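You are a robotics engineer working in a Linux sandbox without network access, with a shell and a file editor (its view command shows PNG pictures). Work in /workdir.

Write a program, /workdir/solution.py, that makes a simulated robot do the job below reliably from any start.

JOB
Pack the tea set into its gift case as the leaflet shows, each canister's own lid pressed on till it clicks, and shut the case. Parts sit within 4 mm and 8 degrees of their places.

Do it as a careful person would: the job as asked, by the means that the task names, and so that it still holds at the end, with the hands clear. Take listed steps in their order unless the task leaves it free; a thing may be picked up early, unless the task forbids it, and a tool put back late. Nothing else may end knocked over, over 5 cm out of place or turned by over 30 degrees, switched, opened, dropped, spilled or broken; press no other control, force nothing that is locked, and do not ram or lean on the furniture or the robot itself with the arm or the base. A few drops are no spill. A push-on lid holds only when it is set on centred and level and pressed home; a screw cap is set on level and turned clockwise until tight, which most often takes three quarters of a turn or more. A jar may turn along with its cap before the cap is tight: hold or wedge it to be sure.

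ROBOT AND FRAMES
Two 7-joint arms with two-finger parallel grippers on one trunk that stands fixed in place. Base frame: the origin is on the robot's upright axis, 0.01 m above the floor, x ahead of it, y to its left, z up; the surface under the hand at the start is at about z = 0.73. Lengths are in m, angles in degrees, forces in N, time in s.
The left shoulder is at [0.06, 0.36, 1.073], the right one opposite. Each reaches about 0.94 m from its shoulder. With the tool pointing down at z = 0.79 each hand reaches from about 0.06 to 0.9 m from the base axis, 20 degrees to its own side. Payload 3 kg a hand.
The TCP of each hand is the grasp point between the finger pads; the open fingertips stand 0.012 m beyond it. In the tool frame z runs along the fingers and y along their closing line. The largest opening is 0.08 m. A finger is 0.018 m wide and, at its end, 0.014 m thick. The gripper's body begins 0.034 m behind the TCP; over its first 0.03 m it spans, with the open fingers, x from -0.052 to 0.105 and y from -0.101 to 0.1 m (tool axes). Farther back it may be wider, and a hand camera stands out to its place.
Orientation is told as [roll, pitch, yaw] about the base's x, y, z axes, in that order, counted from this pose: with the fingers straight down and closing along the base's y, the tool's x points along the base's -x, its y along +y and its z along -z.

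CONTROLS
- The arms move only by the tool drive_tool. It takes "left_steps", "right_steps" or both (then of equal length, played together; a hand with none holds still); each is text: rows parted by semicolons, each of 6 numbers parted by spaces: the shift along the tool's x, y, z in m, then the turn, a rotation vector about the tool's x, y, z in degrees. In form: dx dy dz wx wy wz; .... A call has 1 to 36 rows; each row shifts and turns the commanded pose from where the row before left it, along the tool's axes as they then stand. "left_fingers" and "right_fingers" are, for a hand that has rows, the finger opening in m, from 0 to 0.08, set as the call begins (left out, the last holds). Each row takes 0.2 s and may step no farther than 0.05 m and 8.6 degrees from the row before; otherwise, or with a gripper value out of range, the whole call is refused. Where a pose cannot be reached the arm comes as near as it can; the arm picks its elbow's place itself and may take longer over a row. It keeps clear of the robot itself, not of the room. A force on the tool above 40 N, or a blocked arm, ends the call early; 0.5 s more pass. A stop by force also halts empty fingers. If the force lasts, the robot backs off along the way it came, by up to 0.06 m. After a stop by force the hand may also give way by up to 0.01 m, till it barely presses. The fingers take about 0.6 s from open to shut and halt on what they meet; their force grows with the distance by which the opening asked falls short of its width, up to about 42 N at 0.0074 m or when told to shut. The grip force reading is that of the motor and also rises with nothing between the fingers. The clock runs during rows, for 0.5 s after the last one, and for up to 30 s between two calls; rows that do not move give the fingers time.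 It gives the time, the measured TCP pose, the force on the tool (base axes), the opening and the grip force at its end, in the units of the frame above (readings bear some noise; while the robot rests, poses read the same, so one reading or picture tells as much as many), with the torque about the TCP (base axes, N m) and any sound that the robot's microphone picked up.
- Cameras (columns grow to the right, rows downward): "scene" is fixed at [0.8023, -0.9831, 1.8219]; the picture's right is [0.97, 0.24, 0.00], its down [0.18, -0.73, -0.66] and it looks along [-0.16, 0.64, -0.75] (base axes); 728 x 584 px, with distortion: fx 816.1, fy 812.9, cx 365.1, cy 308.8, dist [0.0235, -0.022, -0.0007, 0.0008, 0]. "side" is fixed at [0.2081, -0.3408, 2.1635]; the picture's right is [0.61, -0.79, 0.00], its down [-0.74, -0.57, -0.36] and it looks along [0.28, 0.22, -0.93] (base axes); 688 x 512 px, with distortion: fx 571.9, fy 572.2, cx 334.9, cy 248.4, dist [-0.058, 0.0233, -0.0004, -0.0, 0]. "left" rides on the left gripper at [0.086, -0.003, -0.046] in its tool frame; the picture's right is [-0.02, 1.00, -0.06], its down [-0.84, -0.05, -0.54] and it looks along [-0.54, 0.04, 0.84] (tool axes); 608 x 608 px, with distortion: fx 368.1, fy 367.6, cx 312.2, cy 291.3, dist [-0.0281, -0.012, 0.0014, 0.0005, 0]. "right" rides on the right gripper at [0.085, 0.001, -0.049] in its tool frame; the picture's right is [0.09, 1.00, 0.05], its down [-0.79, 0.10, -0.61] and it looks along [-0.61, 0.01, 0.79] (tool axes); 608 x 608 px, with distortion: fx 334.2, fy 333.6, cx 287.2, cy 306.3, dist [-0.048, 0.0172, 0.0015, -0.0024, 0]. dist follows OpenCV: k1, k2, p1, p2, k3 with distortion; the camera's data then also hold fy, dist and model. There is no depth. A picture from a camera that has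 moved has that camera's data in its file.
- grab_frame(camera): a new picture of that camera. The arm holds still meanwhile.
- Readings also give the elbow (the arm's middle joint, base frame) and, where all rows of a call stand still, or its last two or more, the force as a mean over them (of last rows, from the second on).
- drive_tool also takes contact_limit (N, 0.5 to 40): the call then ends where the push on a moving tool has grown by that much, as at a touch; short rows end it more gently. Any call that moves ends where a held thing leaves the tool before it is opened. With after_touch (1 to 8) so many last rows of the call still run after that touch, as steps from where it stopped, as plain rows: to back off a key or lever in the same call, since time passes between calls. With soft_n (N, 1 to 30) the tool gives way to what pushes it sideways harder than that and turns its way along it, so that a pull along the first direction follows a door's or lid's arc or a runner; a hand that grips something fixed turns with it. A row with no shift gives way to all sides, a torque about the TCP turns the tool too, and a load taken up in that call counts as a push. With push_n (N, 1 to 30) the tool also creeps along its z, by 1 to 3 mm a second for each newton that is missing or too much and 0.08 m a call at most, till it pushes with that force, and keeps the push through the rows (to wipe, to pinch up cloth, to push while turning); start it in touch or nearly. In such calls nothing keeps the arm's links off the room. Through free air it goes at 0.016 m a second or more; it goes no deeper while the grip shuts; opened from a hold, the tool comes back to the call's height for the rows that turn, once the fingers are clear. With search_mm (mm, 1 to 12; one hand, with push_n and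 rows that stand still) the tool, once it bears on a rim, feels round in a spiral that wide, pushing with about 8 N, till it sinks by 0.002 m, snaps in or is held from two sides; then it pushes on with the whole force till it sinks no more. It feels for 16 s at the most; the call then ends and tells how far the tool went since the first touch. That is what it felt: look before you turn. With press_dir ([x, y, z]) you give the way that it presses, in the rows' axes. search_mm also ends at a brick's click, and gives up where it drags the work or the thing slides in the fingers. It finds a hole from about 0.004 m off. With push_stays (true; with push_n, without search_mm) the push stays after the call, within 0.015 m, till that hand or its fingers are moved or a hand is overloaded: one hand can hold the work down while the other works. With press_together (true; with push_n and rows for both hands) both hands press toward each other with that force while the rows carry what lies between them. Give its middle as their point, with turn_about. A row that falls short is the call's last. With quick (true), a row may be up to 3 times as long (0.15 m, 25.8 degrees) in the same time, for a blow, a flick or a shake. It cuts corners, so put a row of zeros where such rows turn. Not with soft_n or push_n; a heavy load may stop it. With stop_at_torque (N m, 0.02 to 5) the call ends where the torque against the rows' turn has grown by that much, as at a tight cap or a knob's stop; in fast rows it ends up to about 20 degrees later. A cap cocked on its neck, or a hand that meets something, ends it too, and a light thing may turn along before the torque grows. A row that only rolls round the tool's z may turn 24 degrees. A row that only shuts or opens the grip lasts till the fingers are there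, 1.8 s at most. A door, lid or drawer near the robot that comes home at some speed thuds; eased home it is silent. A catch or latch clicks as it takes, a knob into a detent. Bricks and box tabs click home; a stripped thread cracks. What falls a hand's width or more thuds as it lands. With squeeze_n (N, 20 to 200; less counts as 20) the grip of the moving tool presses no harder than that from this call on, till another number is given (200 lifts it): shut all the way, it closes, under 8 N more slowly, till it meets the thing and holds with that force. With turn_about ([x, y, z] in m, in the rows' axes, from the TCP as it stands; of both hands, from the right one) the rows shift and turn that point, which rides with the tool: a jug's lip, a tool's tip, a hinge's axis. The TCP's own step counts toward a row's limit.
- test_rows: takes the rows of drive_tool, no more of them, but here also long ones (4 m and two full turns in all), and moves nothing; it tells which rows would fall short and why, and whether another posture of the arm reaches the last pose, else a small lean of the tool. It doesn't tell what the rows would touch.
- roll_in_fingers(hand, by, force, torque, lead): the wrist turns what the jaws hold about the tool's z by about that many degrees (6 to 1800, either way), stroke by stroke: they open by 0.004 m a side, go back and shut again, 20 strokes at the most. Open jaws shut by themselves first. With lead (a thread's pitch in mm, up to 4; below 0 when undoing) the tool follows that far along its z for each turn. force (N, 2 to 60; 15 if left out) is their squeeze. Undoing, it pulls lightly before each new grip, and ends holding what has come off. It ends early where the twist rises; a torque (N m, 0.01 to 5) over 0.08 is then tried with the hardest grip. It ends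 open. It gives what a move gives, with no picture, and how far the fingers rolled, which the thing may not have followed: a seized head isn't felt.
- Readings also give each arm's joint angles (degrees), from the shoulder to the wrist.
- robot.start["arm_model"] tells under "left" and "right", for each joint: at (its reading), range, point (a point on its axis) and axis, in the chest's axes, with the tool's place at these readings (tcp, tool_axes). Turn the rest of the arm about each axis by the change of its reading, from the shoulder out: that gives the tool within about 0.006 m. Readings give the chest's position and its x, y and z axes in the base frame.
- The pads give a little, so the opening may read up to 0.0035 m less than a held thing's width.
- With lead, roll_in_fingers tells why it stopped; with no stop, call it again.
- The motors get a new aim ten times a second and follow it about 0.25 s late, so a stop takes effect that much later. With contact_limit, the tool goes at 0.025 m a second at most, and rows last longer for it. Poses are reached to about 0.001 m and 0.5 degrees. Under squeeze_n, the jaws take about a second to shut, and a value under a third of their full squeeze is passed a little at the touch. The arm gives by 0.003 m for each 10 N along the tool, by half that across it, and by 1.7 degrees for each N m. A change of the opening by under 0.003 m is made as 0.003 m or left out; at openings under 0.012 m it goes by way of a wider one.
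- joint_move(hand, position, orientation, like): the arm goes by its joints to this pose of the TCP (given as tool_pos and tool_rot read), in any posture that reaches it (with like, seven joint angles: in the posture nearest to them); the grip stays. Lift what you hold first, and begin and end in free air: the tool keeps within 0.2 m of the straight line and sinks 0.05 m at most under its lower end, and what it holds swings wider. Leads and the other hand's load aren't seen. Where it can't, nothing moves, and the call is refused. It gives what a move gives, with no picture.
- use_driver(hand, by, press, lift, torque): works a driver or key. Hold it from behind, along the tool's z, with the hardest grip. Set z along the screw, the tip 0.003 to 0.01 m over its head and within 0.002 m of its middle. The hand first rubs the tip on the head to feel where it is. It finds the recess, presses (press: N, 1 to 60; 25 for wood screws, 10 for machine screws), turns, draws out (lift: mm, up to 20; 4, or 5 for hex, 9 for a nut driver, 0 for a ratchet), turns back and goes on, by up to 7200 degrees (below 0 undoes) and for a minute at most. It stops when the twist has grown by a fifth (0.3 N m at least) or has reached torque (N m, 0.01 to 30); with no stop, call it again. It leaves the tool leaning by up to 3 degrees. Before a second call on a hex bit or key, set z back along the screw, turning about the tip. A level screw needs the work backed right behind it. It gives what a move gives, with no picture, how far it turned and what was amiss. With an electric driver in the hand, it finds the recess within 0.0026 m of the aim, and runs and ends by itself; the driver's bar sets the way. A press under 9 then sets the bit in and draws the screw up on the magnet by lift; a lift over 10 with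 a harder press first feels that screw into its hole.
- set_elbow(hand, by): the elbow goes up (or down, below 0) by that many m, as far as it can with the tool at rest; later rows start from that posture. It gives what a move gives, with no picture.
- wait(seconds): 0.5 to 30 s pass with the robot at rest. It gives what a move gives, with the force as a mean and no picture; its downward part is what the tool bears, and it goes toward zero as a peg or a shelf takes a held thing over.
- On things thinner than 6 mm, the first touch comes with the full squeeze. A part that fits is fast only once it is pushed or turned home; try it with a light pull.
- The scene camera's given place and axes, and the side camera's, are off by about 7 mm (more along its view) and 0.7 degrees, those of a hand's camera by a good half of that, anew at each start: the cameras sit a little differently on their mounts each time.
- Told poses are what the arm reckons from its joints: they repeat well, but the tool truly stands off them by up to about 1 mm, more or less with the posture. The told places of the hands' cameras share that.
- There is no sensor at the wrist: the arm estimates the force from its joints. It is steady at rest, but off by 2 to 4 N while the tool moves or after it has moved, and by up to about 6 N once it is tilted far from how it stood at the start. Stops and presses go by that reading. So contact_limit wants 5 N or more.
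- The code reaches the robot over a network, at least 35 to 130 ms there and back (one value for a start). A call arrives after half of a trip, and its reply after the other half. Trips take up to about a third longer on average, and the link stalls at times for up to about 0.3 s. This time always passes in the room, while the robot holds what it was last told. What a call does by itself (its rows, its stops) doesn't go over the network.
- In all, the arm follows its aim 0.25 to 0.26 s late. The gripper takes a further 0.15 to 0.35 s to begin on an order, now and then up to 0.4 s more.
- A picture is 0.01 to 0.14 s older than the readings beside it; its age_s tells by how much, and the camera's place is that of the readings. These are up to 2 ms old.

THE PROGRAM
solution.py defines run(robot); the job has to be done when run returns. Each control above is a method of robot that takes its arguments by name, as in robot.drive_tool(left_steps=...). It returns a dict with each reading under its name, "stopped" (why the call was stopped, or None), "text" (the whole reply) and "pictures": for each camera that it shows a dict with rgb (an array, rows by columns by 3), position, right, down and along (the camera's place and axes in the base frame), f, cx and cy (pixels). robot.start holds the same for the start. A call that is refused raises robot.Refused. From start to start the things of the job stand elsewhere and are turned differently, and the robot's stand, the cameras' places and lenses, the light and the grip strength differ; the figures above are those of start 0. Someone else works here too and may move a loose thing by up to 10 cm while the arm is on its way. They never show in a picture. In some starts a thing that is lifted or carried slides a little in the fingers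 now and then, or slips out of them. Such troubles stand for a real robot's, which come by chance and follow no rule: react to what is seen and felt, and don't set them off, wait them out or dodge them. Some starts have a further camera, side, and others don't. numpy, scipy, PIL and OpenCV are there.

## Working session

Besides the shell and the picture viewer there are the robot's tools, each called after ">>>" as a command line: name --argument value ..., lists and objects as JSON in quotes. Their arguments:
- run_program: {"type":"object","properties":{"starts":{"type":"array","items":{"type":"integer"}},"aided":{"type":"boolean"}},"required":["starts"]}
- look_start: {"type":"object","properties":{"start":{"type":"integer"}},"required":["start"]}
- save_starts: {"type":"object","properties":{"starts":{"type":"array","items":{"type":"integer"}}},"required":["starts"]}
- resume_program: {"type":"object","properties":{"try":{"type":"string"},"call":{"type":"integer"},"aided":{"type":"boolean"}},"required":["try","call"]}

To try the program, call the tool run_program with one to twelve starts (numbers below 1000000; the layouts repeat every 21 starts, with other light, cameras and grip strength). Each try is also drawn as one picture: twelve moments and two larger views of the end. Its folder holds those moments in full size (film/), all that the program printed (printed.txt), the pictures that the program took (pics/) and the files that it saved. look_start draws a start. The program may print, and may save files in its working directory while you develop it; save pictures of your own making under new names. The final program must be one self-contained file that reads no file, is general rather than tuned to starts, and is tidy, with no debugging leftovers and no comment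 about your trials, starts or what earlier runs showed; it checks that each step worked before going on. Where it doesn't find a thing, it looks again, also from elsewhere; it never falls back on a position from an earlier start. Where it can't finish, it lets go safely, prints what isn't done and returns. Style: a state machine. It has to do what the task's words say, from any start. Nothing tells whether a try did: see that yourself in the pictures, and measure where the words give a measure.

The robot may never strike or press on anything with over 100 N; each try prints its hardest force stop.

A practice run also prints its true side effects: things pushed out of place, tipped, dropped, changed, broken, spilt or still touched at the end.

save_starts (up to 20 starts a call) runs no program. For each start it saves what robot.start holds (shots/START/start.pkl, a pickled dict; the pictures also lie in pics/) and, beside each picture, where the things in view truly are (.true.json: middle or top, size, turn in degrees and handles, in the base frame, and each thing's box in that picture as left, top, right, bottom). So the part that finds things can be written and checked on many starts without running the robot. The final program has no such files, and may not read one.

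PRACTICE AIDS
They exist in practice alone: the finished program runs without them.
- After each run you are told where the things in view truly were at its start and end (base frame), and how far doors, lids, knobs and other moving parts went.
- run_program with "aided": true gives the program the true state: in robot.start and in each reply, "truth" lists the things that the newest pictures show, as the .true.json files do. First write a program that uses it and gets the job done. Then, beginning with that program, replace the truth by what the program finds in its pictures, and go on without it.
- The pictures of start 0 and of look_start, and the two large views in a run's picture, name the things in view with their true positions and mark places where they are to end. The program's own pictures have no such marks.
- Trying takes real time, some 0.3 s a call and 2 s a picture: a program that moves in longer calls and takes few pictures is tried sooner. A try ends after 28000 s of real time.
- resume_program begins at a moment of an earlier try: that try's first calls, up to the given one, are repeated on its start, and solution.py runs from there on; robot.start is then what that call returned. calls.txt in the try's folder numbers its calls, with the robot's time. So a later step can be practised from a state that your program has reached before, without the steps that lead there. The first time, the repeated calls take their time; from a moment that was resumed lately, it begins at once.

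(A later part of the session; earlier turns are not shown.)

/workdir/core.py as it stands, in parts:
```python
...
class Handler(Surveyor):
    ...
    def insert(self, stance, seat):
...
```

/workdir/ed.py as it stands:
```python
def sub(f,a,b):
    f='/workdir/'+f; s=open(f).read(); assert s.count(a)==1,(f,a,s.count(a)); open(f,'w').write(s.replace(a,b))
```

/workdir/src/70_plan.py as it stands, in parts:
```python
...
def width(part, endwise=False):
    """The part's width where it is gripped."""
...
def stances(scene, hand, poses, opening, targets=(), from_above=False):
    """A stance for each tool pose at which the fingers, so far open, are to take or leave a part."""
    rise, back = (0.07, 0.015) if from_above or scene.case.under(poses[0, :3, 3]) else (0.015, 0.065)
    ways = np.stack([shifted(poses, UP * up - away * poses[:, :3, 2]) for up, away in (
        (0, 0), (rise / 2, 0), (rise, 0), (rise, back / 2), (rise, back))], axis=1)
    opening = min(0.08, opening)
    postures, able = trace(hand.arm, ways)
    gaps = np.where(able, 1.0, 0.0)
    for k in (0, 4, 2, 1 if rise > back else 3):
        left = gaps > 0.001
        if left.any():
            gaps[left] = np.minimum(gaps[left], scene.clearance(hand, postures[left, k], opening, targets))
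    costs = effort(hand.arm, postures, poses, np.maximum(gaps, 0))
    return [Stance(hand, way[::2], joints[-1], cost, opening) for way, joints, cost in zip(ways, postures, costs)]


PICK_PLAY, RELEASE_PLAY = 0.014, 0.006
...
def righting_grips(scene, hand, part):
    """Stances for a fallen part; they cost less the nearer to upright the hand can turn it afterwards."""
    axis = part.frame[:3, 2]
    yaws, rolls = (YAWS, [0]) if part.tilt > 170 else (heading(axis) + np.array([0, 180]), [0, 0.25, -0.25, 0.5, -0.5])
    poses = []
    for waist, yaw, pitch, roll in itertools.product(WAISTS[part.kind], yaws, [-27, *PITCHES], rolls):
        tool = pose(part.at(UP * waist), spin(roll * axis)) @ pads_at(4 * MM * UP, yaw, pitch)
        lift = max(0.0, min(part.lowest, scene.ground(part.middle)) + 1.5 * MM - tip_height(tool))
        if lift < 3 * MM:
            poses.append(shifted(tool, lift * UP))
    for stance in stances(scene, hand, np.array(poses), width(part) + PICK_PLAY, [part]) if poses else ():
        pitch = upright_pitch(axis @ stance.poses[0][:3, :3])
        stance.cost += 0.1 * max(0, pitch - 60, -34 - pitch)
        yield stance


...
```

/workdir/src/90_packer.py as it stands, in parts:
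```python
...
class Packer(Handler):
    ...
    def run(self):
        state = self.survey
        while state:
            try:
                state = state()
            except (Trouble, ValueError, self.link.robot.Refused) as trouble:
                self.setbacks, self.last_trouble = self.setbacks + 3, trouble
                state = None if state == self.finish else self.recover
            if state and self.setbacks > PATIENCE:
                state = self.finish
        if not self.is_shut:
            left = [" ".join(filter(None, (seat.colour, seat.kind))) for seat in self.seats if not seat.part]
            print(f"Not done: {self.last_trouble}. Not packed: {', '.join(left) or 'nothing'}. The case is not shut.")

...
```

```bash
cd /workdir && mkdir -p bak/c8 && cp -r src dev bak/c8/ && cat > /tmp/e1.py <<'EOF'
import sys; sys.path.insert(0,'/workdir')
from ed import sub
sub('src/70_plan.py','''take or leave a part."""
    rise, back''','''take or leave a part."""
    if not len(poses):
        return []
    rise, back''')
sub('src/70_plan.py','''width(part) + PICK_PLAY, [part]) if poses else ():''','''width(part) + PICK_PLAY, [part]):''')
sub('src/90_packer.py','''            except (Trouble, ValueError, self.link.robot.Refused) as trouble:''','''            except (Trouble, ValueError, LookupError, self.link.robot.Refused) as trouble:''')
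EOF
cat ed.py; python3 /tmp/e1.py; python3 build.py log drop rec; cat dev/drop.py dev/log.py dev/rec.py; cat srep.sh
```

```text
def sub(f,a,b):
    f='/workdir/'+f; s=open(f).read(); assert s.count(a)==1,(f,a,s.count(a)); open(f,'w').write(s.replace(a,b))
_begin=Handler.begin; _pick=Handler.pick; _D=dict(rng=None,done=set())
def _rng(s):
    if not _D['rng']: _D['rng']=np.random.default_rng(int(abs(s.link.robot.start['left_tool_pos'][0])*1e4+s.link.robot.start['pictures']['left']['f']*10))
    return _D['rng']
def _let(s,hand,poses,why):
    for t in poses:
        way=np.array(between(hand.aim,t,.02,8)); q,ok=hand.arm.solve(way,hand.joints)
        if ok.all() and s.scene.clearance(hand,q,.08,load=hand.load).min()>.004:
            hand.follow([t]); note('FORCED',why,hand.load,t[:3,3]*1e3); hand.follow([],fingers=.08,rest=4)
def _due(s,p):
    k=sum(x.part is not None for x in s.seats); r=_rng(s).random()
    if k in _D['done'] or r>p or len(_D['done'])>=4: return False
    _D['done'].add(k); return True
def begin(s,stance):
    hand=_begin(s,stance)
    if _sys._getframe(1).f_code.co_name=='insert' and _due(s,P_CASE):
        r=_rng(s); _let(s,hand,[shifted(hand.aim,circle(36)[r.integers(36)]*r.uniform(.02,.1)+UP*r.uniform(0,.04)) for _ in range(20)],'case')
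    return hand
def pick(s,part,stance):
    _pick(s,part,stance); hand=stance.hand
    if _due(s,P_TABLE*(3.5 if part.kind in('lid','clay lid','strainer','teapot') else .3)):
        r=_rng(s); _let(s,hand,[shifted(hand.aim,UP*r.uniform(.03,.1))@pose(axes=turn('y',r.choice([-1,1])*r.uniform(20,45))) for _ in range(20)],'table')
Handler.begin,Handler.pick=begin,pick
P_CASE,P_TABLE=.11,.09
import sys as _sys, time as _t
np.set_printoptions(precision=1,suppress=True,linewidth=200)
_F=open('out.txt','w'); _W=[None]
def note(*a):
    w=_W[0]; n=getattr(w.link.robot,'n',0) if w else 0
    print(n,*[round(float(x),2) if isinstance(x,(float,np.floating)) else x for x in a],file=_F,flush=True)
def _wrap(cls,name,before=None,after=None):
    f=getattr(cls,name) if cls else globals()[name]
    def g(*a,**k):
        c=before(*a,**k) if before else None
        r=f(*a,**k)
        if after: after(r,c,_sys._getframe(1).f_code.co_name,*a,**k)
        return r
    g.__name__=name
    setattr(cls,name,g) if cls else globals().__setitem__(name,g)
_wrap(Surveyor,'__init__',after=lambda r,c,fr,s,*a:_W.__setitem__(0,s))
for _n,_f in list(vars(Packer).items()):
    if callable(_f) and _f.__code__.co_argcount==1 and _n not in('run','loaded_hand','choose'):
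        _wrap(Packer,_n,before=lambda s,_n=_n:note('==',_n,'t=%.0f cpu=%.0f'%(s.link.readings['time'],_t.process_time())))
def _st(st): return '%s lean %.0f cost %.1f'%(st.hand.name,np.degrees(np.arcsin(st.poses[0][2,0])),st.cost)
_wrap(Handler,'pick',before=lambda s,p,st:note('PICK',p,p.foot*1e3,_st(st)))
_wrap(Handler,'insert',before=lambda s,st,*a:note('INSERT',_st(st)))
_wrap(Handler,'set_down',before=lambda s,st,*a:note('SETDOWN',st.poses[0][:3,3]*1e3,_st(st)))
_wrap(Handler,'sight',after=lambda r,c,fr,s,p,v,*a:note(' sight',p,outline_scores(r,[v],s.scene.without(p).hides)[0],(r.middle-p.middle)*1e3,*(_tr(r) or ())[1:]))
def _fo(r,c,fr,p,views,hid,free,axes=np.eye(3),*a,**k):
    if fr not in('standing_candidates','turn_teapot','fit_freely','still_shows','<listcomp>','<genexpr>') and not fr.startswith('_'): note(' fit',fr,p,r,(p.at(UP*p.shape.height*.7)-to_world(c,UP*p.shape.height*.7*p.mm))@axes*1e3,np.degrees(rotvec(p.frame[:3,:3]@c[:3,:3].T))@axes)
_wrap(None,'fit_outline',before=lambda p,*a,**k:p.frame,after=_fo)
_wrap(None,'refit_case',after=lambda r,c,fr,case,*a:note(' case',None if r is None else (r-case.frame)[:3,3]*1e3,None if r is None else gap(r,case.frame)[1]))
_wrap(None,'calibrate',before=lambda case,*a:case.state.copy(),after=lambda r,c,fr,case,views,*a:note(' calib',len(views),r,case.state*1e3,(case.state-c)*1e3,[h.mount.correction*1e3 for h in _W[0].hands]))
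def _call(r,c,fr,s,control,**k):
    R=s.readings
    if (r and 'as much as was asked' not in r) or R.get('heard'): note(' !',control,'stopped:',r,'heard:',R.get('heard'))
    for h in _W[0].hands if _W[0] else []:
        if h.load and R.get('truth'):
            p=h.load.moved(h.tool@h.load.frame); m=p.at(UP*p.shape.height/2)
            T=[t for t in R['truth'] if {'canister':'tea canister','lid':'canister lid'}.get(p.kind,p.kind) in t['name'] and (p.colour or '') in t['name']]
            if T:
                t=min(T,key=lambda t:length(t['centre']-m)); d=(t['centre']-m)@h.tool[:3,:3]*1e3
                if length(d)>3.5 or abs(t['tilt']-p.tilt)>6.5: note(' ~SLID',control,p,d,'tilt',t['tilt'],'vs',p.tilt)
    if 'search_mm' in k: note('searched',R['text'].split(']]')[-1].strip())
    if 'squeeze_n' in k: note(' grip',[R[h+'_opening']*1e3 for h in('left','right') if h+'_steps' in k][0])
_wrap(Link,'call',after=_call)
_wrap(Surveyor,'find_parts',after=lambda r,c,fr,s,views:note('STOCK',len(s.scene.parts),'views',len(views),[(t['name'],t['centre'],t['tilt']) for t in s.link.readings.get('truth',[]) if t['tilt']>5 or t['centre'][2]<.7]))
def _tr(p):
    T=[t for t in _W[0].link.readings.get('truth') or [] if {'canister':'tea canister','lid':'canister lid'}.get(p.kind,p.kind) in t['name']]
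    t=min(T,key=lambda t:length(t['centre']-p.middle),default=None)
    return t and (t['name'],(t['centre']-p.middle)*1e3,t['tilt'])
_wrap(Handler,'lower',after=lambda r,c,fr,s,h,*a:note('depth' if fr=='insert' else ' down',np.array([0,0,r*1e3]),h._reading('ft_force')))
def _ff(r,c,fr,p,views,*a):
    if fr=='sits_right': note('sits',(p.crown-c)*1e3,p,len(views),r,'yaw',wrap(heading(p.frame[:,0])-_W[0].scene.case.yaw),p.tilt)
_wrap(None,'fit_freely',before=lambda p,*a:p.crown,after=_ff)
_wrap(Surveyor,'identify',before=lambda s,v,pl:lacking(s.scene.parts),after=lambda r,c,fr,s,views,place:note('FALLEN',c,len(views),place*1e3,*([r,r.middle*1e3,'tilt',r.tilt,'ev',Background(views,s.scene.without(r)).evidence(r),*(_tr(r) or ())] if r else [None])))
def _cp(r,c,fr,s,views):
    for p in s.scene.parts:
        t=_tr(p)
        if t and length(t[1])<10 and (p.colour or '') not in t[0]: note('WRONGCOLOUR',p,*t)
_wrap(Packer,'colour_parts',after=_cp)
_wrap(None,'measure_lid',after=lambda r,c,fr,*a:note(' lid' if fr!='check_lid' else 'LID',r))
_wrap(None,'plan_case_move',after=lambda r,c,fr,sc,*a:r and note('MOVE',(r[0][-1]-sc.case.frame)[:2,3]*1e3,gap(r[0][-1],sc.case.frame)[1],len(r[1])))
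_wrap(Packer,'recover',before=lambda s:isinstance(s.last_trouble,Trouble) or note('EXC',''.join(__import__('traceback').format_exception(s.last_trouble))[-700:]))
_ti=Trouble.__init__
Trouble.__init__=lambda s,*a:(note('TROUBLE',*a),_ti(s,*a))[1]
SNAP={}
def _snap(r,c,fr,h):
    w=_W[0]; s=w.scene; P=lambda p:p and (p.kind,p.colour,p.frame.copy(),p.packed)
    if s: SNAP[w.link.robot.n]=dict(fr=fr,hand=h.name,told=h.mount.told,corr=h.mount.correction.copy(),tc=h.mount.table_colour,case=s.case.state.copy(),lid=s.case.lid_angle,parts=[P(p) for p in s.parts],load=P(h.load),opening=h.opening,room={k:vars(s.room)[k] for k in('table','frame','half','heights')})
_wrap(Hand,'look',after=_snap)
import pickle as _pk, time as _time, traceback as _tb
class Rec:
    "records every call for offline replay"
    def __init__(s,robot):
        s._r=robot; s.start=robot.start; s.Refused=robot.Refused; s.log=[('start',{},s._slim(robot.start))]; s.n=0
    def _slim(s,r):
        r=dict(r); r['pictures']={k:dict(p,rgb=cv2.imencode('.png',np.asarray(p['rgb']),[cv2.IMWRITE_PNG_COMPRESSION,1])[1] if False else None) for k,p in r.get('pictures',{}).items()}; return r
    def __getattr__(s,name):
        def f(**kw):
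            s.n+=1
            try: r=getattr(s._r,name)(**kw)
            except s.Refused as e:
                s.log.append((name,kw,str(e))); raise
            s.log.append((name,kw,s._slim(r))); return r
        return f
    def save(s): _pk.dump(s.log,open('log.pkl','wb')); _pk.dump(globals().get('SNAP'),open('snap.pkl','wb'))
_run=run
def run(robot):
    r=Rec(robot)
    try: _run(r)
    except Exception: note('CRASH',_tb.format_exc()[-600:])
    finally: r.save()
for d in runs/$1*; do echo -- $d; grep -E '^[0-9]+ (FORCED|TROUBLE|FALLEN|EXC|LID|CRASH|WRONG)' $d/out.txt | sed -E "s/ +/ /g; s/\.[0-9]*//g; s/tasting //; s/TROUBLE the/T/; s/FALLEN \[[^]]*\] [0-9] \[[^]]*\]/F/" | grep -v 'not in the fingers\|F None' | cut -c1-130 | head -${2:-20}; done
```

>>> run_program --starts '[65,58]' --aided true

```text
start 65: the program ran to its end; ended at 1513 s after 822 calls; force stops 0; side effects: none; picture: runs/026_start65/film.png
truly, at the start (base frame, m): wooden gift case middle [0.719, 0.082, 0.749], turned 4.0 degrees; small clay teapot middle [0.434, 0.29, 0.758], turned 107.0 degrees; small clay lid middle [0.592, 0.556, 0.745], turned 71.0 degrees; green serving beaker middle [0.441, 0.125, 0.761], turned -4.0 degrees; tea strainer middle [0.57, 0.469, 0.747], turned -157.0 degrees; white tasting cup middle [0.567, -0.105, 0.754], turned 11.0 degrees; white tasting cup middle [0.72, 0.333, 0.754], turned -129.0 degrees; white tasting cup middle [0.756, 0.481, 0.754], turned -133.0 degrees; green tasting cup middle [0.617, -0.208, 0.754], turned 75.0 degrees; green tasting cup middle [0.728, 0.4, 0.754], turned 18.0 degrees; green tasting cup middle [0.829, 0.303, 0.754], turned -67.0 degrees; red tea canister middle [0.505, -0.306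, 0.763], turned 124.0 degrees; black tea canister middle [0.855, -0.094, 0.763], turned 14.0 degrees; blue tea canister middle [0.657, 0.388, 0.763], turned 62.0 degrees; red canister lid middle [0.49, -0.038, 0.741], turned -121.0 degrees; black canister lid middle [0.395, -0.016, 0.741], turned 53.0 degrees
truly, at the end (base frame, m): wooden gift case middle [0.441, -0.038, 0.749], turned 4.0 degrees; small clay teapot middle [0.352, 0.025, 0.768], turned 3.0 degrees; small clay lid middle [0.352, 0.026, 0.8], turned -6.0 degrees; green serving beaker middle [0.478, 0.036, 0.772], turned 30.0 degrees; tea strainer middle [0.478, 0.037, 0.796], turned 157.0 degrees; white tasting cup middle [0.401, -0.055, 0.765], turned -15.0 degrees; white tasting cup middle [0.476, -0.049, 0.765], turned 85.0 degrees; white tasting cup middle [0.326, -0.059, 0.765], turned -130.0 degrees; green tasting cup middle [0.481, -0.12, 0.765], turned 41.0 degrees; green tasting cup middle [0.329, -0.13, 0.765], turned -8.0 degrees; green tasting cup middle [0.406, -0.125, 0.765], turned 47.0 degrees; red tea canister middle [0.553, 0.047, 0.774], turned 157.0 degrees; black tea canister middle [0.559, -0.031, 0.774], turned -92.0 degrees; blue tea canister middle [0.563, -0.108, 0.774], turned 26.0 degrees; red canister lid middle [0.553, 0.047, 0.803], turned 163.0 degrees; black canister lid middle [0.559, -0.031, 0.803], turned 87.0 degrees

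start 58: the program ran to its end; ended at 2195 s after 1116 calls; force stops 0; side effects: none; picture: runs/026_start58/film.png
truly, at the start (base frame, m): wooden gift case middle [0.641, 0.038, 0.758], turned -94.0 degrees; small clay teapot middle [0.381, 0.205, 0.765], turned 125.0 degrees; small clay lid middle [0.439, 0.351, 0.754], turned 37.0 degrees; green serving beaker middle [0.746, -0.272, 0.769], turned 10.0 degrees; tea strainer middle [0.852, 0.082, 0.755], turned -72.0 degrees; white tasting cup middle [0.477, -0.061, 0.762], turned -30.0 degrees; white tasting cup middle [0.764, 0.247, 0.762], turned 129.0 degrees; white tasting cup middle [0.757, 0.388, 0.762], turned 116.0 degrees; green tasting cup middle [0.524, -0.375, 0.762], turned 3.0 degrees; green tasting cup middle [0.708, 0.289, 0.762], turned 110.0 degrees; green tasting cup middle [0.621, 0.302, 0.762], turned 177.0 degrees; red tea canister middle [0.51, 0.425, 0.771], turned 113.0 degrees; black tea canister middle [0.52, -0.25, 0.771], turned -19.0 degrees; blue tea canister middle [0.527, -0.193, 0.771], turned 72.0 degrees; red canister lid middle [0.773, -0.359, 0.75], turned 31.0 degrees; black canister lid middle [0.874, -0.105, 0.75], turned 166.0 degrees
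truly, at the end (base frame, m): wooden gift case middle [0.522, 0.075, 0.758], turned -5.0 degrees; small clay teapot middle [0.45, 0.144, 0.775], turned -3.0 degrees; small clay lid middle [0.45, 0.145, 0.804], turned -98.0 degrees; green serving beaker middle [0.566, 0.136, 0.778], turned 73.0 degrees; tea strainer middle [0.566, 0.136, 0.8], turned -88.0 degrees; white tasting cup middle [0.416, 0.073, 0.772], turned -64.0 degrees; white tasting cup middle [0.552, 0.061, 0.772], turned 133.0 degrees; white tasting cup middle [0.484, 0.068, 0.772], turned 31.0 degrees; green tasting cup middle [0.41, 0.008, 0.772], turned 67.0 degrees; green tasting cup middle [0.546, -0.003, 0.772], turned 5.0 degrees; green tasting cup middle [0.478, 0.004, 0.772], turned 92.0 degrees; red tea canister middle [0.636, 0.136, 0.78], turned -11.0 degrees; black tea canister middle [0.629, 0.066, 0.78], turned 6.0 degrees; blue tea canister middle [0.623, -0.004, 0.78], turned 77.0 degrees; red canister lid middle [0.636, 0.136, 0.807], turned -122.0 degrees; black canister lid middle [0.629, 0.066, 0.807], turned 81.0 degrees
```

```bash
cd /workdir && bash srep.sh 026 30; ls runs | tail -4
```

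```text
-- runs/026_start58
160 T strainer is not where it was
203 F strainer [828 163 755] tilt 0 ev 235 tea strainer [-0 -0 -0] 0
533 FORCED table red lid [ 772 -358 911]
575 F lid [ 815 -357 764 ] tilt 90 ev 109 red canister lid [-0 -1 0 ] 90
599 F lid [ 530 -212 750] tilt 180 ev 170 red canister lid [-0 -0 -0] 180
622 F lid [ 463 -213 764 ] tilt 90 ev 61 red canister lid [ 0 -0 0 ] 90
644 F lid [ 496 -210 750] tilt 180 ev 181 red canister lid [-0 -0 -0] 180
667 F lid [ 466 -219 764 ] tilt 90 ev 60 red canister lid [-0 -0 0 ] 90
689 F lid [ 496 -209 750] tilt 180 ev 186 red canister lid [ 0 -0 -0] 180
712 F lid [ 470 -231 764 ] tilt 90 ev 62 red canister lid [-0 -0 -1 ] 90
734 F lid [ 495 -209 750] tilt 180 ev 183 red canister lid [ 0 -0 -0] 180
756 F lid [ 511 -188 764 ] tilt 90 ev 54 red canister lid [ 0 -0 0 ] 90
778 F lid [ 509 -180 750] tilt 180 ev 187 red canister lid [ 0 -0 -0] 180
806 F lid [ 510 -185 764 ] tilt 90 ev 54 red canister lid [ 1 -0 0 ] 90
834 F lid [ 494 -208 750] tilt 180 ev 186
857 F lid [ 469 -230 764 ] tilt 90 ev 60 red canister lid [-0 -0 -1 ] 90
879 F lid [ 496 -209 750] tilt 180 ev 185 red canister lid [-0 -0 -0] 180
901 F lid [ 515 -195 764 ] tilt 90 ev 50 red canister lid [-0 -0 0 ] 90
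923 F lid [ 510 -179 750] tilt 180 ev 185
949 F lid [ 483 -224 764 ] tilt 90 ev 66 red canister lid [ 0 -0 0 ] 90
972 F lid [ 449 -240 750] tilt 0 ev 141 red canister lid [ 0 -0 -0] 0
1115 LID 0
-- runs/026_start65
311 FORCED case white cup [ 391 -124 871 ]
349 F cup [ 400 -125 765] tilt 0 ev 49 white cup [ 1 0 -0] 0
428 FORCED table green cup [ 624 -195 907]
466 F cup [ 694 -183 757] tilt 81 ev 58 green cup [-1 0 -2] 81
514 F cup [ 656 -295 754] tilt 0 ev 118 green cup [-0 0 -0] 0
523 FORCED case green cup [ 565 -101 872]
562 F cup [ 564 -106 765] tilt 0 ev 64 green cup [-0 0 -0] 0
821 LID 0
025_start64
025_start65
026_start58
026_start65
```

```bash
cd /workdir && awk '$1>=575 && $1<=690' runs/026_start58/out.txt | grep -v '==\| fit ' | sed -E "s/ +/ /g" | cut -c1-170 | head -60; echo ...; awk '$1>=949 && $1<=975' runs/026_start58/out.txt | grep -v '==\| fit ' | sed -E "s/ +/ /g" | cut -c1-170
```

```text
575 FALLEN ['lid'] 4 [ 818. -354. 757.7] lid [ 815.3 -357.9 764. ] tilt 90.0 ev 109.65 red canister lid [-0.3 -1.1 0. ] 90
575 PICK red lid [ 807.5 -358. 764. ] right lean -12 cost 8.4
579 sight red lid 0.33 [ 1.1 -0.1 0. ] [-1.3 -1. -0. ] 90
581 sight red lid 0.28 [-0.1 0.1 -0.1] [-1.3 -1.1 0.1] 90
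583 grip 41.8
584 SETDOWN [ 518.4 -198.1 769.6] right lean -32 cost 10.8
585 ~SLID joint_move red lid [ 1.6 -0.2 -0.3] tilt 83 vs 97.31
586 ~SLID joint_move red lid [ 1.5 0.6 -0.4] tilt 110 vs 70.3
587 ~SLID drive_tool red lid [1.3 0.3 0.1] tilt 110 vs 70.4
588 ~SLID drive_tool red lid [1.6 0.4 0.4] tilt 110 vs 70.4
588 down [ 0. 0. -0.1] [1.5 2.4 2.3]
599 FALLEN ['lid'] 4 [ 510. -195. 765.3] lid [ 530.2 -212.8 750.5] tilt 180.0 ev 170.27 red canister lid [-0.2 -0.2 -0.5] 180
599 PICK red lid [ 530.2 -212.8 758.3] right lean -24 cost 11.1
601 sight red lid 0.65 [-0.2 -0.1 -0.4] [-0.1 -0.1 -0.1] 180
603 sight red lid 0.55 [-0.8 0.2 -0.1] [ 0.7 -0.3 -0. ] 180
605 grip 41.8
606 SETDOWN [ 476.1 -221. 766.9] right lean 60 cost 16.0
611 down [0. 0. 0.4] [0.7 1.2 2.6]
622 FALLEN ['lid'] 4 [ 465. -225. 764.5] lid [ 463.9 -213.8 764. ] tilt 90.0 ev 61.07 red canister lid [ 0.1 -0.2 0. ] 90
622 PICK red lid [ 456.5 -216.5 764. ] right lean -27 cost 1.8
624 sight red lid 0.58 [ 1. -0.2 -0.1] [-0.9 -0.1 0.1] 90
626 sight red lid 0.5 [0.2 0.3 0. ] [-1.1 -0.4 0.1] 90
628 grip 41.8
629 SETDOWN [ 502. -207.5 758.6] right lean 53 cost 7.5
630 ~SLID joint_move red lid [-0.5 0.3 1.1] tilt 109 vs 69.93
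631 ~SLID joint_move red lid [-1. -0.3 0.4] tilt 170 vs 10.31
632 ~SLID drive_tool red lid [-0.6 -0.5 0.9] tilt 170 vs 10.41
633 ~SLID drive_tool red lid [-0.9 -0.7 1.4] tilt 170 vs 10.41
633 down [ 0. 0. -0.3] [1.7 2.1 0.8]
644 FALLEN ['lid'] 4 [ 495. -210. 761.9] lid [ 496.3 -210. 750.5] tilt 180.0 ev 181.28 red canister lid [-0.3 -0. -0.5] 180
644 PICK red lid [ 496.3 -210. 758.3] right lean -24 cost 11.1
646 sight red lid 0.62 [-0. -0.3 -0.4] [-0.3 0.3 -0.1] 180
648 sight red lid 0.54 [-1.2 0.6 -0.1] [ 0.8 -0.3 -0. ] 180
650 grip 40.6
651 SETDOWN [ 476.6 -220.8 767. ] right lean 60 cost 15.9
656 down [ 0. 0. -0.1] [1.7 2.2 1. ]
667 FALLEN ['lid'] 4 [ 465. -225. 764.5] lid [ 466.2 -219.2 764. ] tilt 90.0 ev 60.31 red canister lid [-0.2 -0.8 0. ] 90
667 PICK red lid [ 458.8 -221.9 764. ] right lean -27 cost 1.8
669 sight red lid 0.59 [ 1.1 0. -0. ] [-1.3 -0.9 0. ] 90
671 sight red lid 0.52 [-0.1 0. -0. ] [-1.2 -0.9 0.1] 90
673 grip 41.8
674 SETDOWN [ 501.7 -207.6 758.6] right lean 53 cost 7.5
675 ~SLID joint_move red lid [-0.8 -0. 1.1] tilt 110 vs 69.66
676 ~SLID joint_move red lid [-1.2 -1. 1. ] tilt 170 vs 9.72
677 ~SLID drive_tool red lid [-1.3 -0.3 1.1] tilt 170 vs 9.72
678 ~SLID drive_tool red lid [-1.4 -0.8 0.9] tilt 170 vs 9.72
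678 down [ 0. 0. -0.8] [1.7 3. 1. ]
689 FALLEN ['lid'] 4 [ 495. -210. 761.4] lid [ 496.9 -209.1 750.5] tilt 180.0 ev 186.1 red canister lid [ 0.1 -0.9 -0.5] 180
689 PICK red lid [ 496.9 -209.1 758.3] right lean -24 cost 11.1
...
949 FALLEN ['lid'] 4 [ 480. -225. 764.5] lid [ 483.5 -224.7 764. ] tilt 90.0 ev 66.33 red canister lid [ 0.5 -0.3 0. ] 90
949 PICK red lid [ 488.6 -218.7 764. ] right lean -26 cost 2.2
952 sight red lid 0.64 [ 0.1 -0.3 -0.2] [ 0.4 -0. 0.2] 90
954 sight red lid 0.59 [-0.3 -0.1 -0.1] [0.7 0. 0.3] 90
956 grip 41.8
957 SETDOWN [ 455.8 -237.9 758.6] right lean 53 cost 7.5
961 down [ 0. 0. -0.3] [1.6 1.5 1.8]
972 FALLEN ['lid'] 4 [ 450. -240. 757.] lid [ 449.9 -240.6 750.5] tilt 0.0 ev 141.3 red canister lid [ 0.1 -0.4 -0.5] 0
972 PICK red lid [ 449.9 -240.6 742.7] left lean 12 cost 3.1
```

```bash
cd /workdir && cat src/30_parts.py
```

```text
# ---------------------------------------------------------------- the parts
# A part's frame lies in the middle of its foot, with z up and the teapot's spout along x.

class Shape:
    """A turned body.

    profile: rows of radius, height and how clearly an edge shows there, from the foot up.
    tubes: bent rods on the body, as rows of x, z and radius.
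    top: the height and radii of the circles by which it is looked for.
    discs: the room that it takes, as rows of radius, lower and upper height.
    """

    def __init__(self, profile, top, discs=None, tubes=()):
        self.profile = np.array(profile, float)
        self.top = top
        self.radius, self.height = self.profile[:, :2].max(axis=0)
        self.discs = discs or [(self.radius, 0, self.height)]
        self.side = self.profile[:self.profile[:, 1].argmax() + 1]
        rods = [np.linspace(a, b, 5)[1:4] for tube in tubes for a, b in zip(tube, tube[1:])]
        self.rods = np.insert(np.reshape(rods, (-1, 3)), 1, 0, axis=1)
        self.span = max([self.radius, *(np.abs(self.rods[:, 0]) + self.rods[:, 3])])
        self.rod_ways = unit(np.repeat(self.rods[2::3, :3] - self.rods[::3, :3], 3, axis=0))

    def radius_at(self, height):
        return np.interp(height, self.side[:, 1], self.side[:, 0], left=-1, right=-1)

    def blocks(self, eye, points, margin):
        """Whether the body, grown by the margin, stands between the eye and each point."""
        rays = unit(eye - points)
        nearest = ((UP * self.height / 2 - points) * rays).sum(axis=1)
        span = np.hypot(self.radius, self.height / 2)
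        steps = np.maximum(nearest[:, None] + np.linspace(-span, span, 28), 1.5)
        way = points[:, None] + rays[:, None] * steps[..., None]
        level = np.clip(way[..., 2], 0, self.height)
        inside = (length(way[..., :2]) < self.radius_at(level) + margin) & (
            np.abs(way[..., 2] - self.height / 2) < self.height / 2 + margin)
        return inside.any(axis=1)

    def outline(self, eye):
        """The edges that show from the eye: points, directions and weights."""
        radius, height, crease = self.profile.T
        ring = circle(48)
        rise, spread = np.diff(height), np.diff(radius)
        offset = spread * (eye[2] - height[:-1]) + rise * radius[:-1]
        facing = rise[:, None] * (ring @ eye) > offset[:, None]
        points, ways, weights = [], [], []
        for k in range(1, len(radius) - 1):
            limb = facing[k - 1] != facing[k]
            shaded = height[k] <= 4 < eye[2]
            openness = min(1.0, 0.3 + 2.5 * abs(unit(eye - UP * height[k])[2]))
            weight = openness * np.maximum(limb * (0.3 if shaded else 1.0), crease[k] * (facing[k - 1] & facing[k]))
            points.append(ring * radius[k] + UP * height[k])
            ways.append(np.cross(UP, ring))
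            weights.append(weight)
        for k in np.flatnonzero((np.abs(offset) < rise * length(eye[:2])) & (rise > 1.5)):
            count = int(np.ceil(np.hypot(rise[k], spread[k]) * length(unit(eye)[:2]) / 3))
            t = (np.arange(count)[:, None] + 0.5) / count
            for side in (1, -1):
                angle = np.arctan2(eye[1], eye[0]) + side * np.arccos(offset[k] / (rise[k] * length(eye[:2])))
                out = np.array([np.cos(angle), np.sin(angle), 0])
                run = out * spread[k] + UP * rise[k]
                points.append(out * radius[k] + UP * height[k] + t * run)
                ways.append(np.tile(unit(run), (count, 1)))
                weights.append(np.ones(count))
        for side in (1, -1):
            centres = self.rods[:, :3]
            points.append(centres + side * self.rods[:, 3:] * unit(np.cross(self.rod_ways, eye - centres)))
            ways.append(self.rod_ways)
            weights.append(0.7 * (length(np.cross(self.rod_ways, unit(eye - centres))) > 0.5))
        points, ways, weights = np.vstack(points), np.vstack(ways), np.concatenate(weights)
        keep = weights > 0
        keep[keep] = ~self.blocks(eye, points[keep], -0.4)
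        return points[keep], ways[keep], weights[keep]


SHAPES = {
    "teapot": Shape([(0, 0, 0), (24, 0, 0), (29, 5, 0), (32, 11, 0), (33.3, 18, 0), (33.2, 26, 0), (30.5, 32, 0),
                     (27, 38, 0), (22, 43, 0), (22, 47, 0.6), (19.2, 47, 1), (0, 47, 0)], (47, (19.2, 22)),
                    discs=[(33.3, 0, 31), (28, 31, 39), (23, 39, 47)],
                    tubes=[[(-33, 33.5, 3.4), (-44, 36, 3.4), (-52.5, 32.7, 3.4), (-55.2, 24, 3.4),
                            (-52.7, 15.7, 3.4), (-46, 12.5, 3.4), (-35, 12.5, 3.4)],
                           [(36, 22, 6.5), (43.3, 25.5, 6), (47.9, 34.5, 4.8), (52.5, 43.5, 3.6)]]),
    "clay lid": Shape([(0, 0, 0), (17.5, 0, 0), (17.5, 6, 0), (23, 6, 0), (23, 9.5, 1), (6, 12, 0), (6.7, 22.5, 0),
                       (4.8, 24.6, 0), (0, 24.6, 0)], (9.5, (23,)), discs=[(23, 0, 11), (7, 11, 24.6)]),
    "beaker": Shape([(0, 0, 0), (25.5, 0, 0.5), (26.3, 43, 0), (26.6, 54, 1), (23.5, 54, 1), (0, 54, 0)],
                    (54, (23.5, 26.6))),
    "strainer": Shape([(0, 0, 0), (17, 0, 0.5), (22.5, 18, 0), (27.8, 18, 0), (28, 27, 1), (20.2, 27, 1), (0, 27, 0)],
                      (27, (20.2, 28))),
    "cup": Shape([(0, 0, 0), (16.8, 0, 0), (20.4, 6, 0), (23.5, 38, 0), (23.9, 40, 1), (0, 40, 0)], (40, (23.7,))),
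    "canister": Shape([(0, 0, 0), (21.6, 0, 0.5), (21.8, 47.5, 0.4), (18.6, 47.5, 0), (18.4, 56.5, 0),
                       (17.4, 58, 0.5), (0, 58, 0)], (57.5, (17.9,))),
    "lid": Shape([(0, 0, 0), (19.2, 0, 1), (21.7, 0, 0.5), (21.8, 14.5, 0), (21.3, 15.5, 0.6), (0, 16, 0)],
                 (15.5, (21.5,))),
}


class Part:
    def __init__(self, kind, frame, mm):
        self.kind, self.shape, self.frame, self.mm = kind, SHAPES[kind], frame, mm
        self.colour = None
        self.packed = False

    def __str__(self):
        return f"{self.colour} {self.kind}" if self.colour else self.kind

    @property
    def foot(self):
        return self.frame[:3, 3]

    @property
    def middle(self):
        return self.at(UP * self.shape.height / 2)

    @property
    def crown(self):
        """The middle of the rim or top by which it is seen best."""
        return self.at(UP * self.shape.top[0])

    @property
    def lowest(self):
        """The height of the body's lowest point."""
        radius, height, _ = self.shape.profile.T
        return self.foot[2] + (height * self.frame[2, 2] - radius * length(self.frame[2, :2])).min() * self.mm

    @property
    def tilt(self):
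        return np.degrees(np.arccos(np.clip(self.frame[2, 2], -1, 1)))

    def at(self, points):
        return to_world(self.frame, np.asarray(points, float) * self.mm)

    def local(self, points):
        return to_local(self.frame, points) / self.mm

    def moved(self, frame):
        other = Part(self.kind, frame, self.mm)
        other.colour = self.colour
        return other

    def placed(self, middle, axes):
        """The part with its middle at a point, turned to these axes."""
        return self.moved(pose(middle - axes[:, 2] * self.shape.height / 2 * self.mm, axes))

    def distance(self, points, body=True):
        """Roughly the signed distance from the points to the part, or only to the rods on its body."""
        local = self.local(points)
        flat = np.stack([length(local[..., :2]), local[..., 2]], axis=-1)
        distances = [box_distance(flat, (-radius, low), (radius, high)) + (0 if body else np.inf)
                     for radius, low, high in self.shape.discs]
        distances += [length(local - rod[:3]) - rod[3] - 2 for rod in self.shape.rods[1::3]]
        return np.min(distances, axis=0) * self.mm

    def solids(self, margin):
        """Corners of convex solids that cover the part."""
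        for radius, low, high in self.shape.discs:
            yield self.at(np.vstack([circle(12) * (radius + margin) + UP * z for z in (low - margin, high + margin)]))
        for side in (1, -1):
            rods = self.shape.rods[side * self.shape.rods[:, 0] > 0, :3]
            if len(rods):
                yield self.at(corners(rods.min(axis=0) - 6 - margin, rods.max(axis=0) + 6 + margin))

    def colour_spots(self, eye):
        """Points at which the eye sees the part's own colour."""
        ring = circle(24)
        if self.tilt > 20:
            return self.middle + ring * 5 * MM
        if self.kind == "canister":
            near_side = ring[ring @ unit(self.local(eye) * (1, 1, 0)) > 0.5] * self.shape.radius
            points = np.vstack([near_side + UP * z for z in (20, 32, 42)])
            return self.at(points[:len(points) * (length(unit(self.local(eye))[:2]) > 0.3)])
        return self.at(np.vstack([ring * radius for radius in (5, 11)]) + UP * self.shape.height)

    def hides(self, eye, points):
        eye, points = self.local(eye), self.local(points)
        rays = unit(eye - points)
        near = length(np.cross(UP * self.shape.height / 2 - points, rays)) < 65
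        hidden = np.zeros(len(points), bool)
        if near.any():
            hidden[near] = self.shape.blocks(eye, points[near], 1.0)
            to_rods = self.shape.rods[:, :3] - points[near, None]
            hidden[near] |= ((length(np.cross(to_rods, rays[near, None])) < self.shape.rods[:, 3] + 2)
                             & ((to_rods * rays[near, None]).sum(axis=2) > 0)).any(axis=1)
        return hidden

    def edges(self, view, hidden):
        """The part's outline as far as the view shows it, and the share of the whole that this is."""
        points, ways, weights = self.shape.outline(self.local(view.eye))
        points, ways = self.at(points), ways @ self.frame[:3, :3].T
        seen = view.shows(view.project(points))
        if seen.any():
            seen[seen] = ~hidden(view.eye, points[seen])
        return points[seen], ways[seen], weights[seen], weights[seen].sum() / weights.sum()


def outline_match(part, views, hidden, shifts=np.zeros((1, 3)), blur=0):
    """How much of the part's outline, moved by each shift, lies on edges of the views, and how much of it shows."""
    total, count = np.zeros(len(shifts)), 0.0
    for view in views:
        points, ways, weights, share = part.edges(view, hidden)
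        if share > 0.15:
            pixels, normals = view.normals(points, ways)
            moves = view.project(part.middle + shifts) - view.project(part.middle)
            field = sample(view.edge_field(blur), pixels.astype(np.float32) + moves.astype(np.float32)[:, None])
            total += field.reshape(len(shifts), -1) @ (doubled(normals) * weights[:, None]).astype(np.float32).ravel()
            count += weights.sum()
    return total, count


def outline_scores(*arguments):
    """The share of the outline that matches, as in outline_match."""
    total, count = outline_match(*arguments)
    return total / (count + 8)


def slide_to_outline(part, views, hidden, reach, step):
    """Slide the part sideways to where its outline matches best."""
    shifts = flat_grid((-reach, -reach), (reach + step / 2,) * 2, step, 0.0).reshape(-1, 3)
    pixels = max(step * view.focal[0] / length(view.eye - part.foot) for view in views)
    part.frame = shifted(part.frame, shifts[outline_scores(part, views, hidden, shifts, round(pixels / 2)).argmax()])


def fit_outline(part, views, hidden, freedom, axes=np.eye(3), reaches=(4, 2.5, 1.5)):
    """Fit the part's pose to the edges of the views; returns the share of its outline that agrees.

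    freedom: the expected errors along (m) and about (degrees) the axes; 0 holds one fixed.
    """
    start, middle = part.frame, part.at(UP * part.shape.height * 0.7)
    spread = np.concatenate([freedom[:3], np.radians(freedom[3:])])

    def frame_of(x):
        motion = pose(middle + axes @ (x * spread)[:3], spin(axes @ (x * spread)[3:]))
        return motion @ shifted(start, -middle)

    def misses(x):
        frame = frame_of(x)
        return np.concatenate([((view.project(to_world(frame, local)) - pixels) * normals).sum(axis=1)
                               for view, local, pixels, normals in matches])

    x = np.zeros(6)
    for reach in reaches:
        matches, trust, expected = [], [], 8.0
        for view in views:
            points, ways, weights, share = part.edges(view, hidden)
            if share > 0.15:
                pixels, normals = view.normals(points, ways)
                offsets, slope = slopes(view.lifted, pixels, normals, reach)
                offset, strength = peaks(offsets, length(slope))
                matches.append((view, to_local(part.frame, points), pixels + normals * offset[:, None], normals))
                trust.append(weights * strength ** 2 / (strength ** 2 + view.faint ** 2))
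                expected += weights.sum()
        if not matches:
            return 0.0
        trust = np.concatenate(trust)
        x = least_squares(lambda x: np.concatenate([np.sqrt(trust) * softened(misses(x), 0.4 * reach) / 1.5, x]),
                          x, method="lm", max_nfev=60).x
        part.frame = frame_of(x)
    return trust @ (np.abs(misses(x)) < 1.2) / expected


def nothing_hides(_, points):
    return np.zeros(len(points), bool)
```

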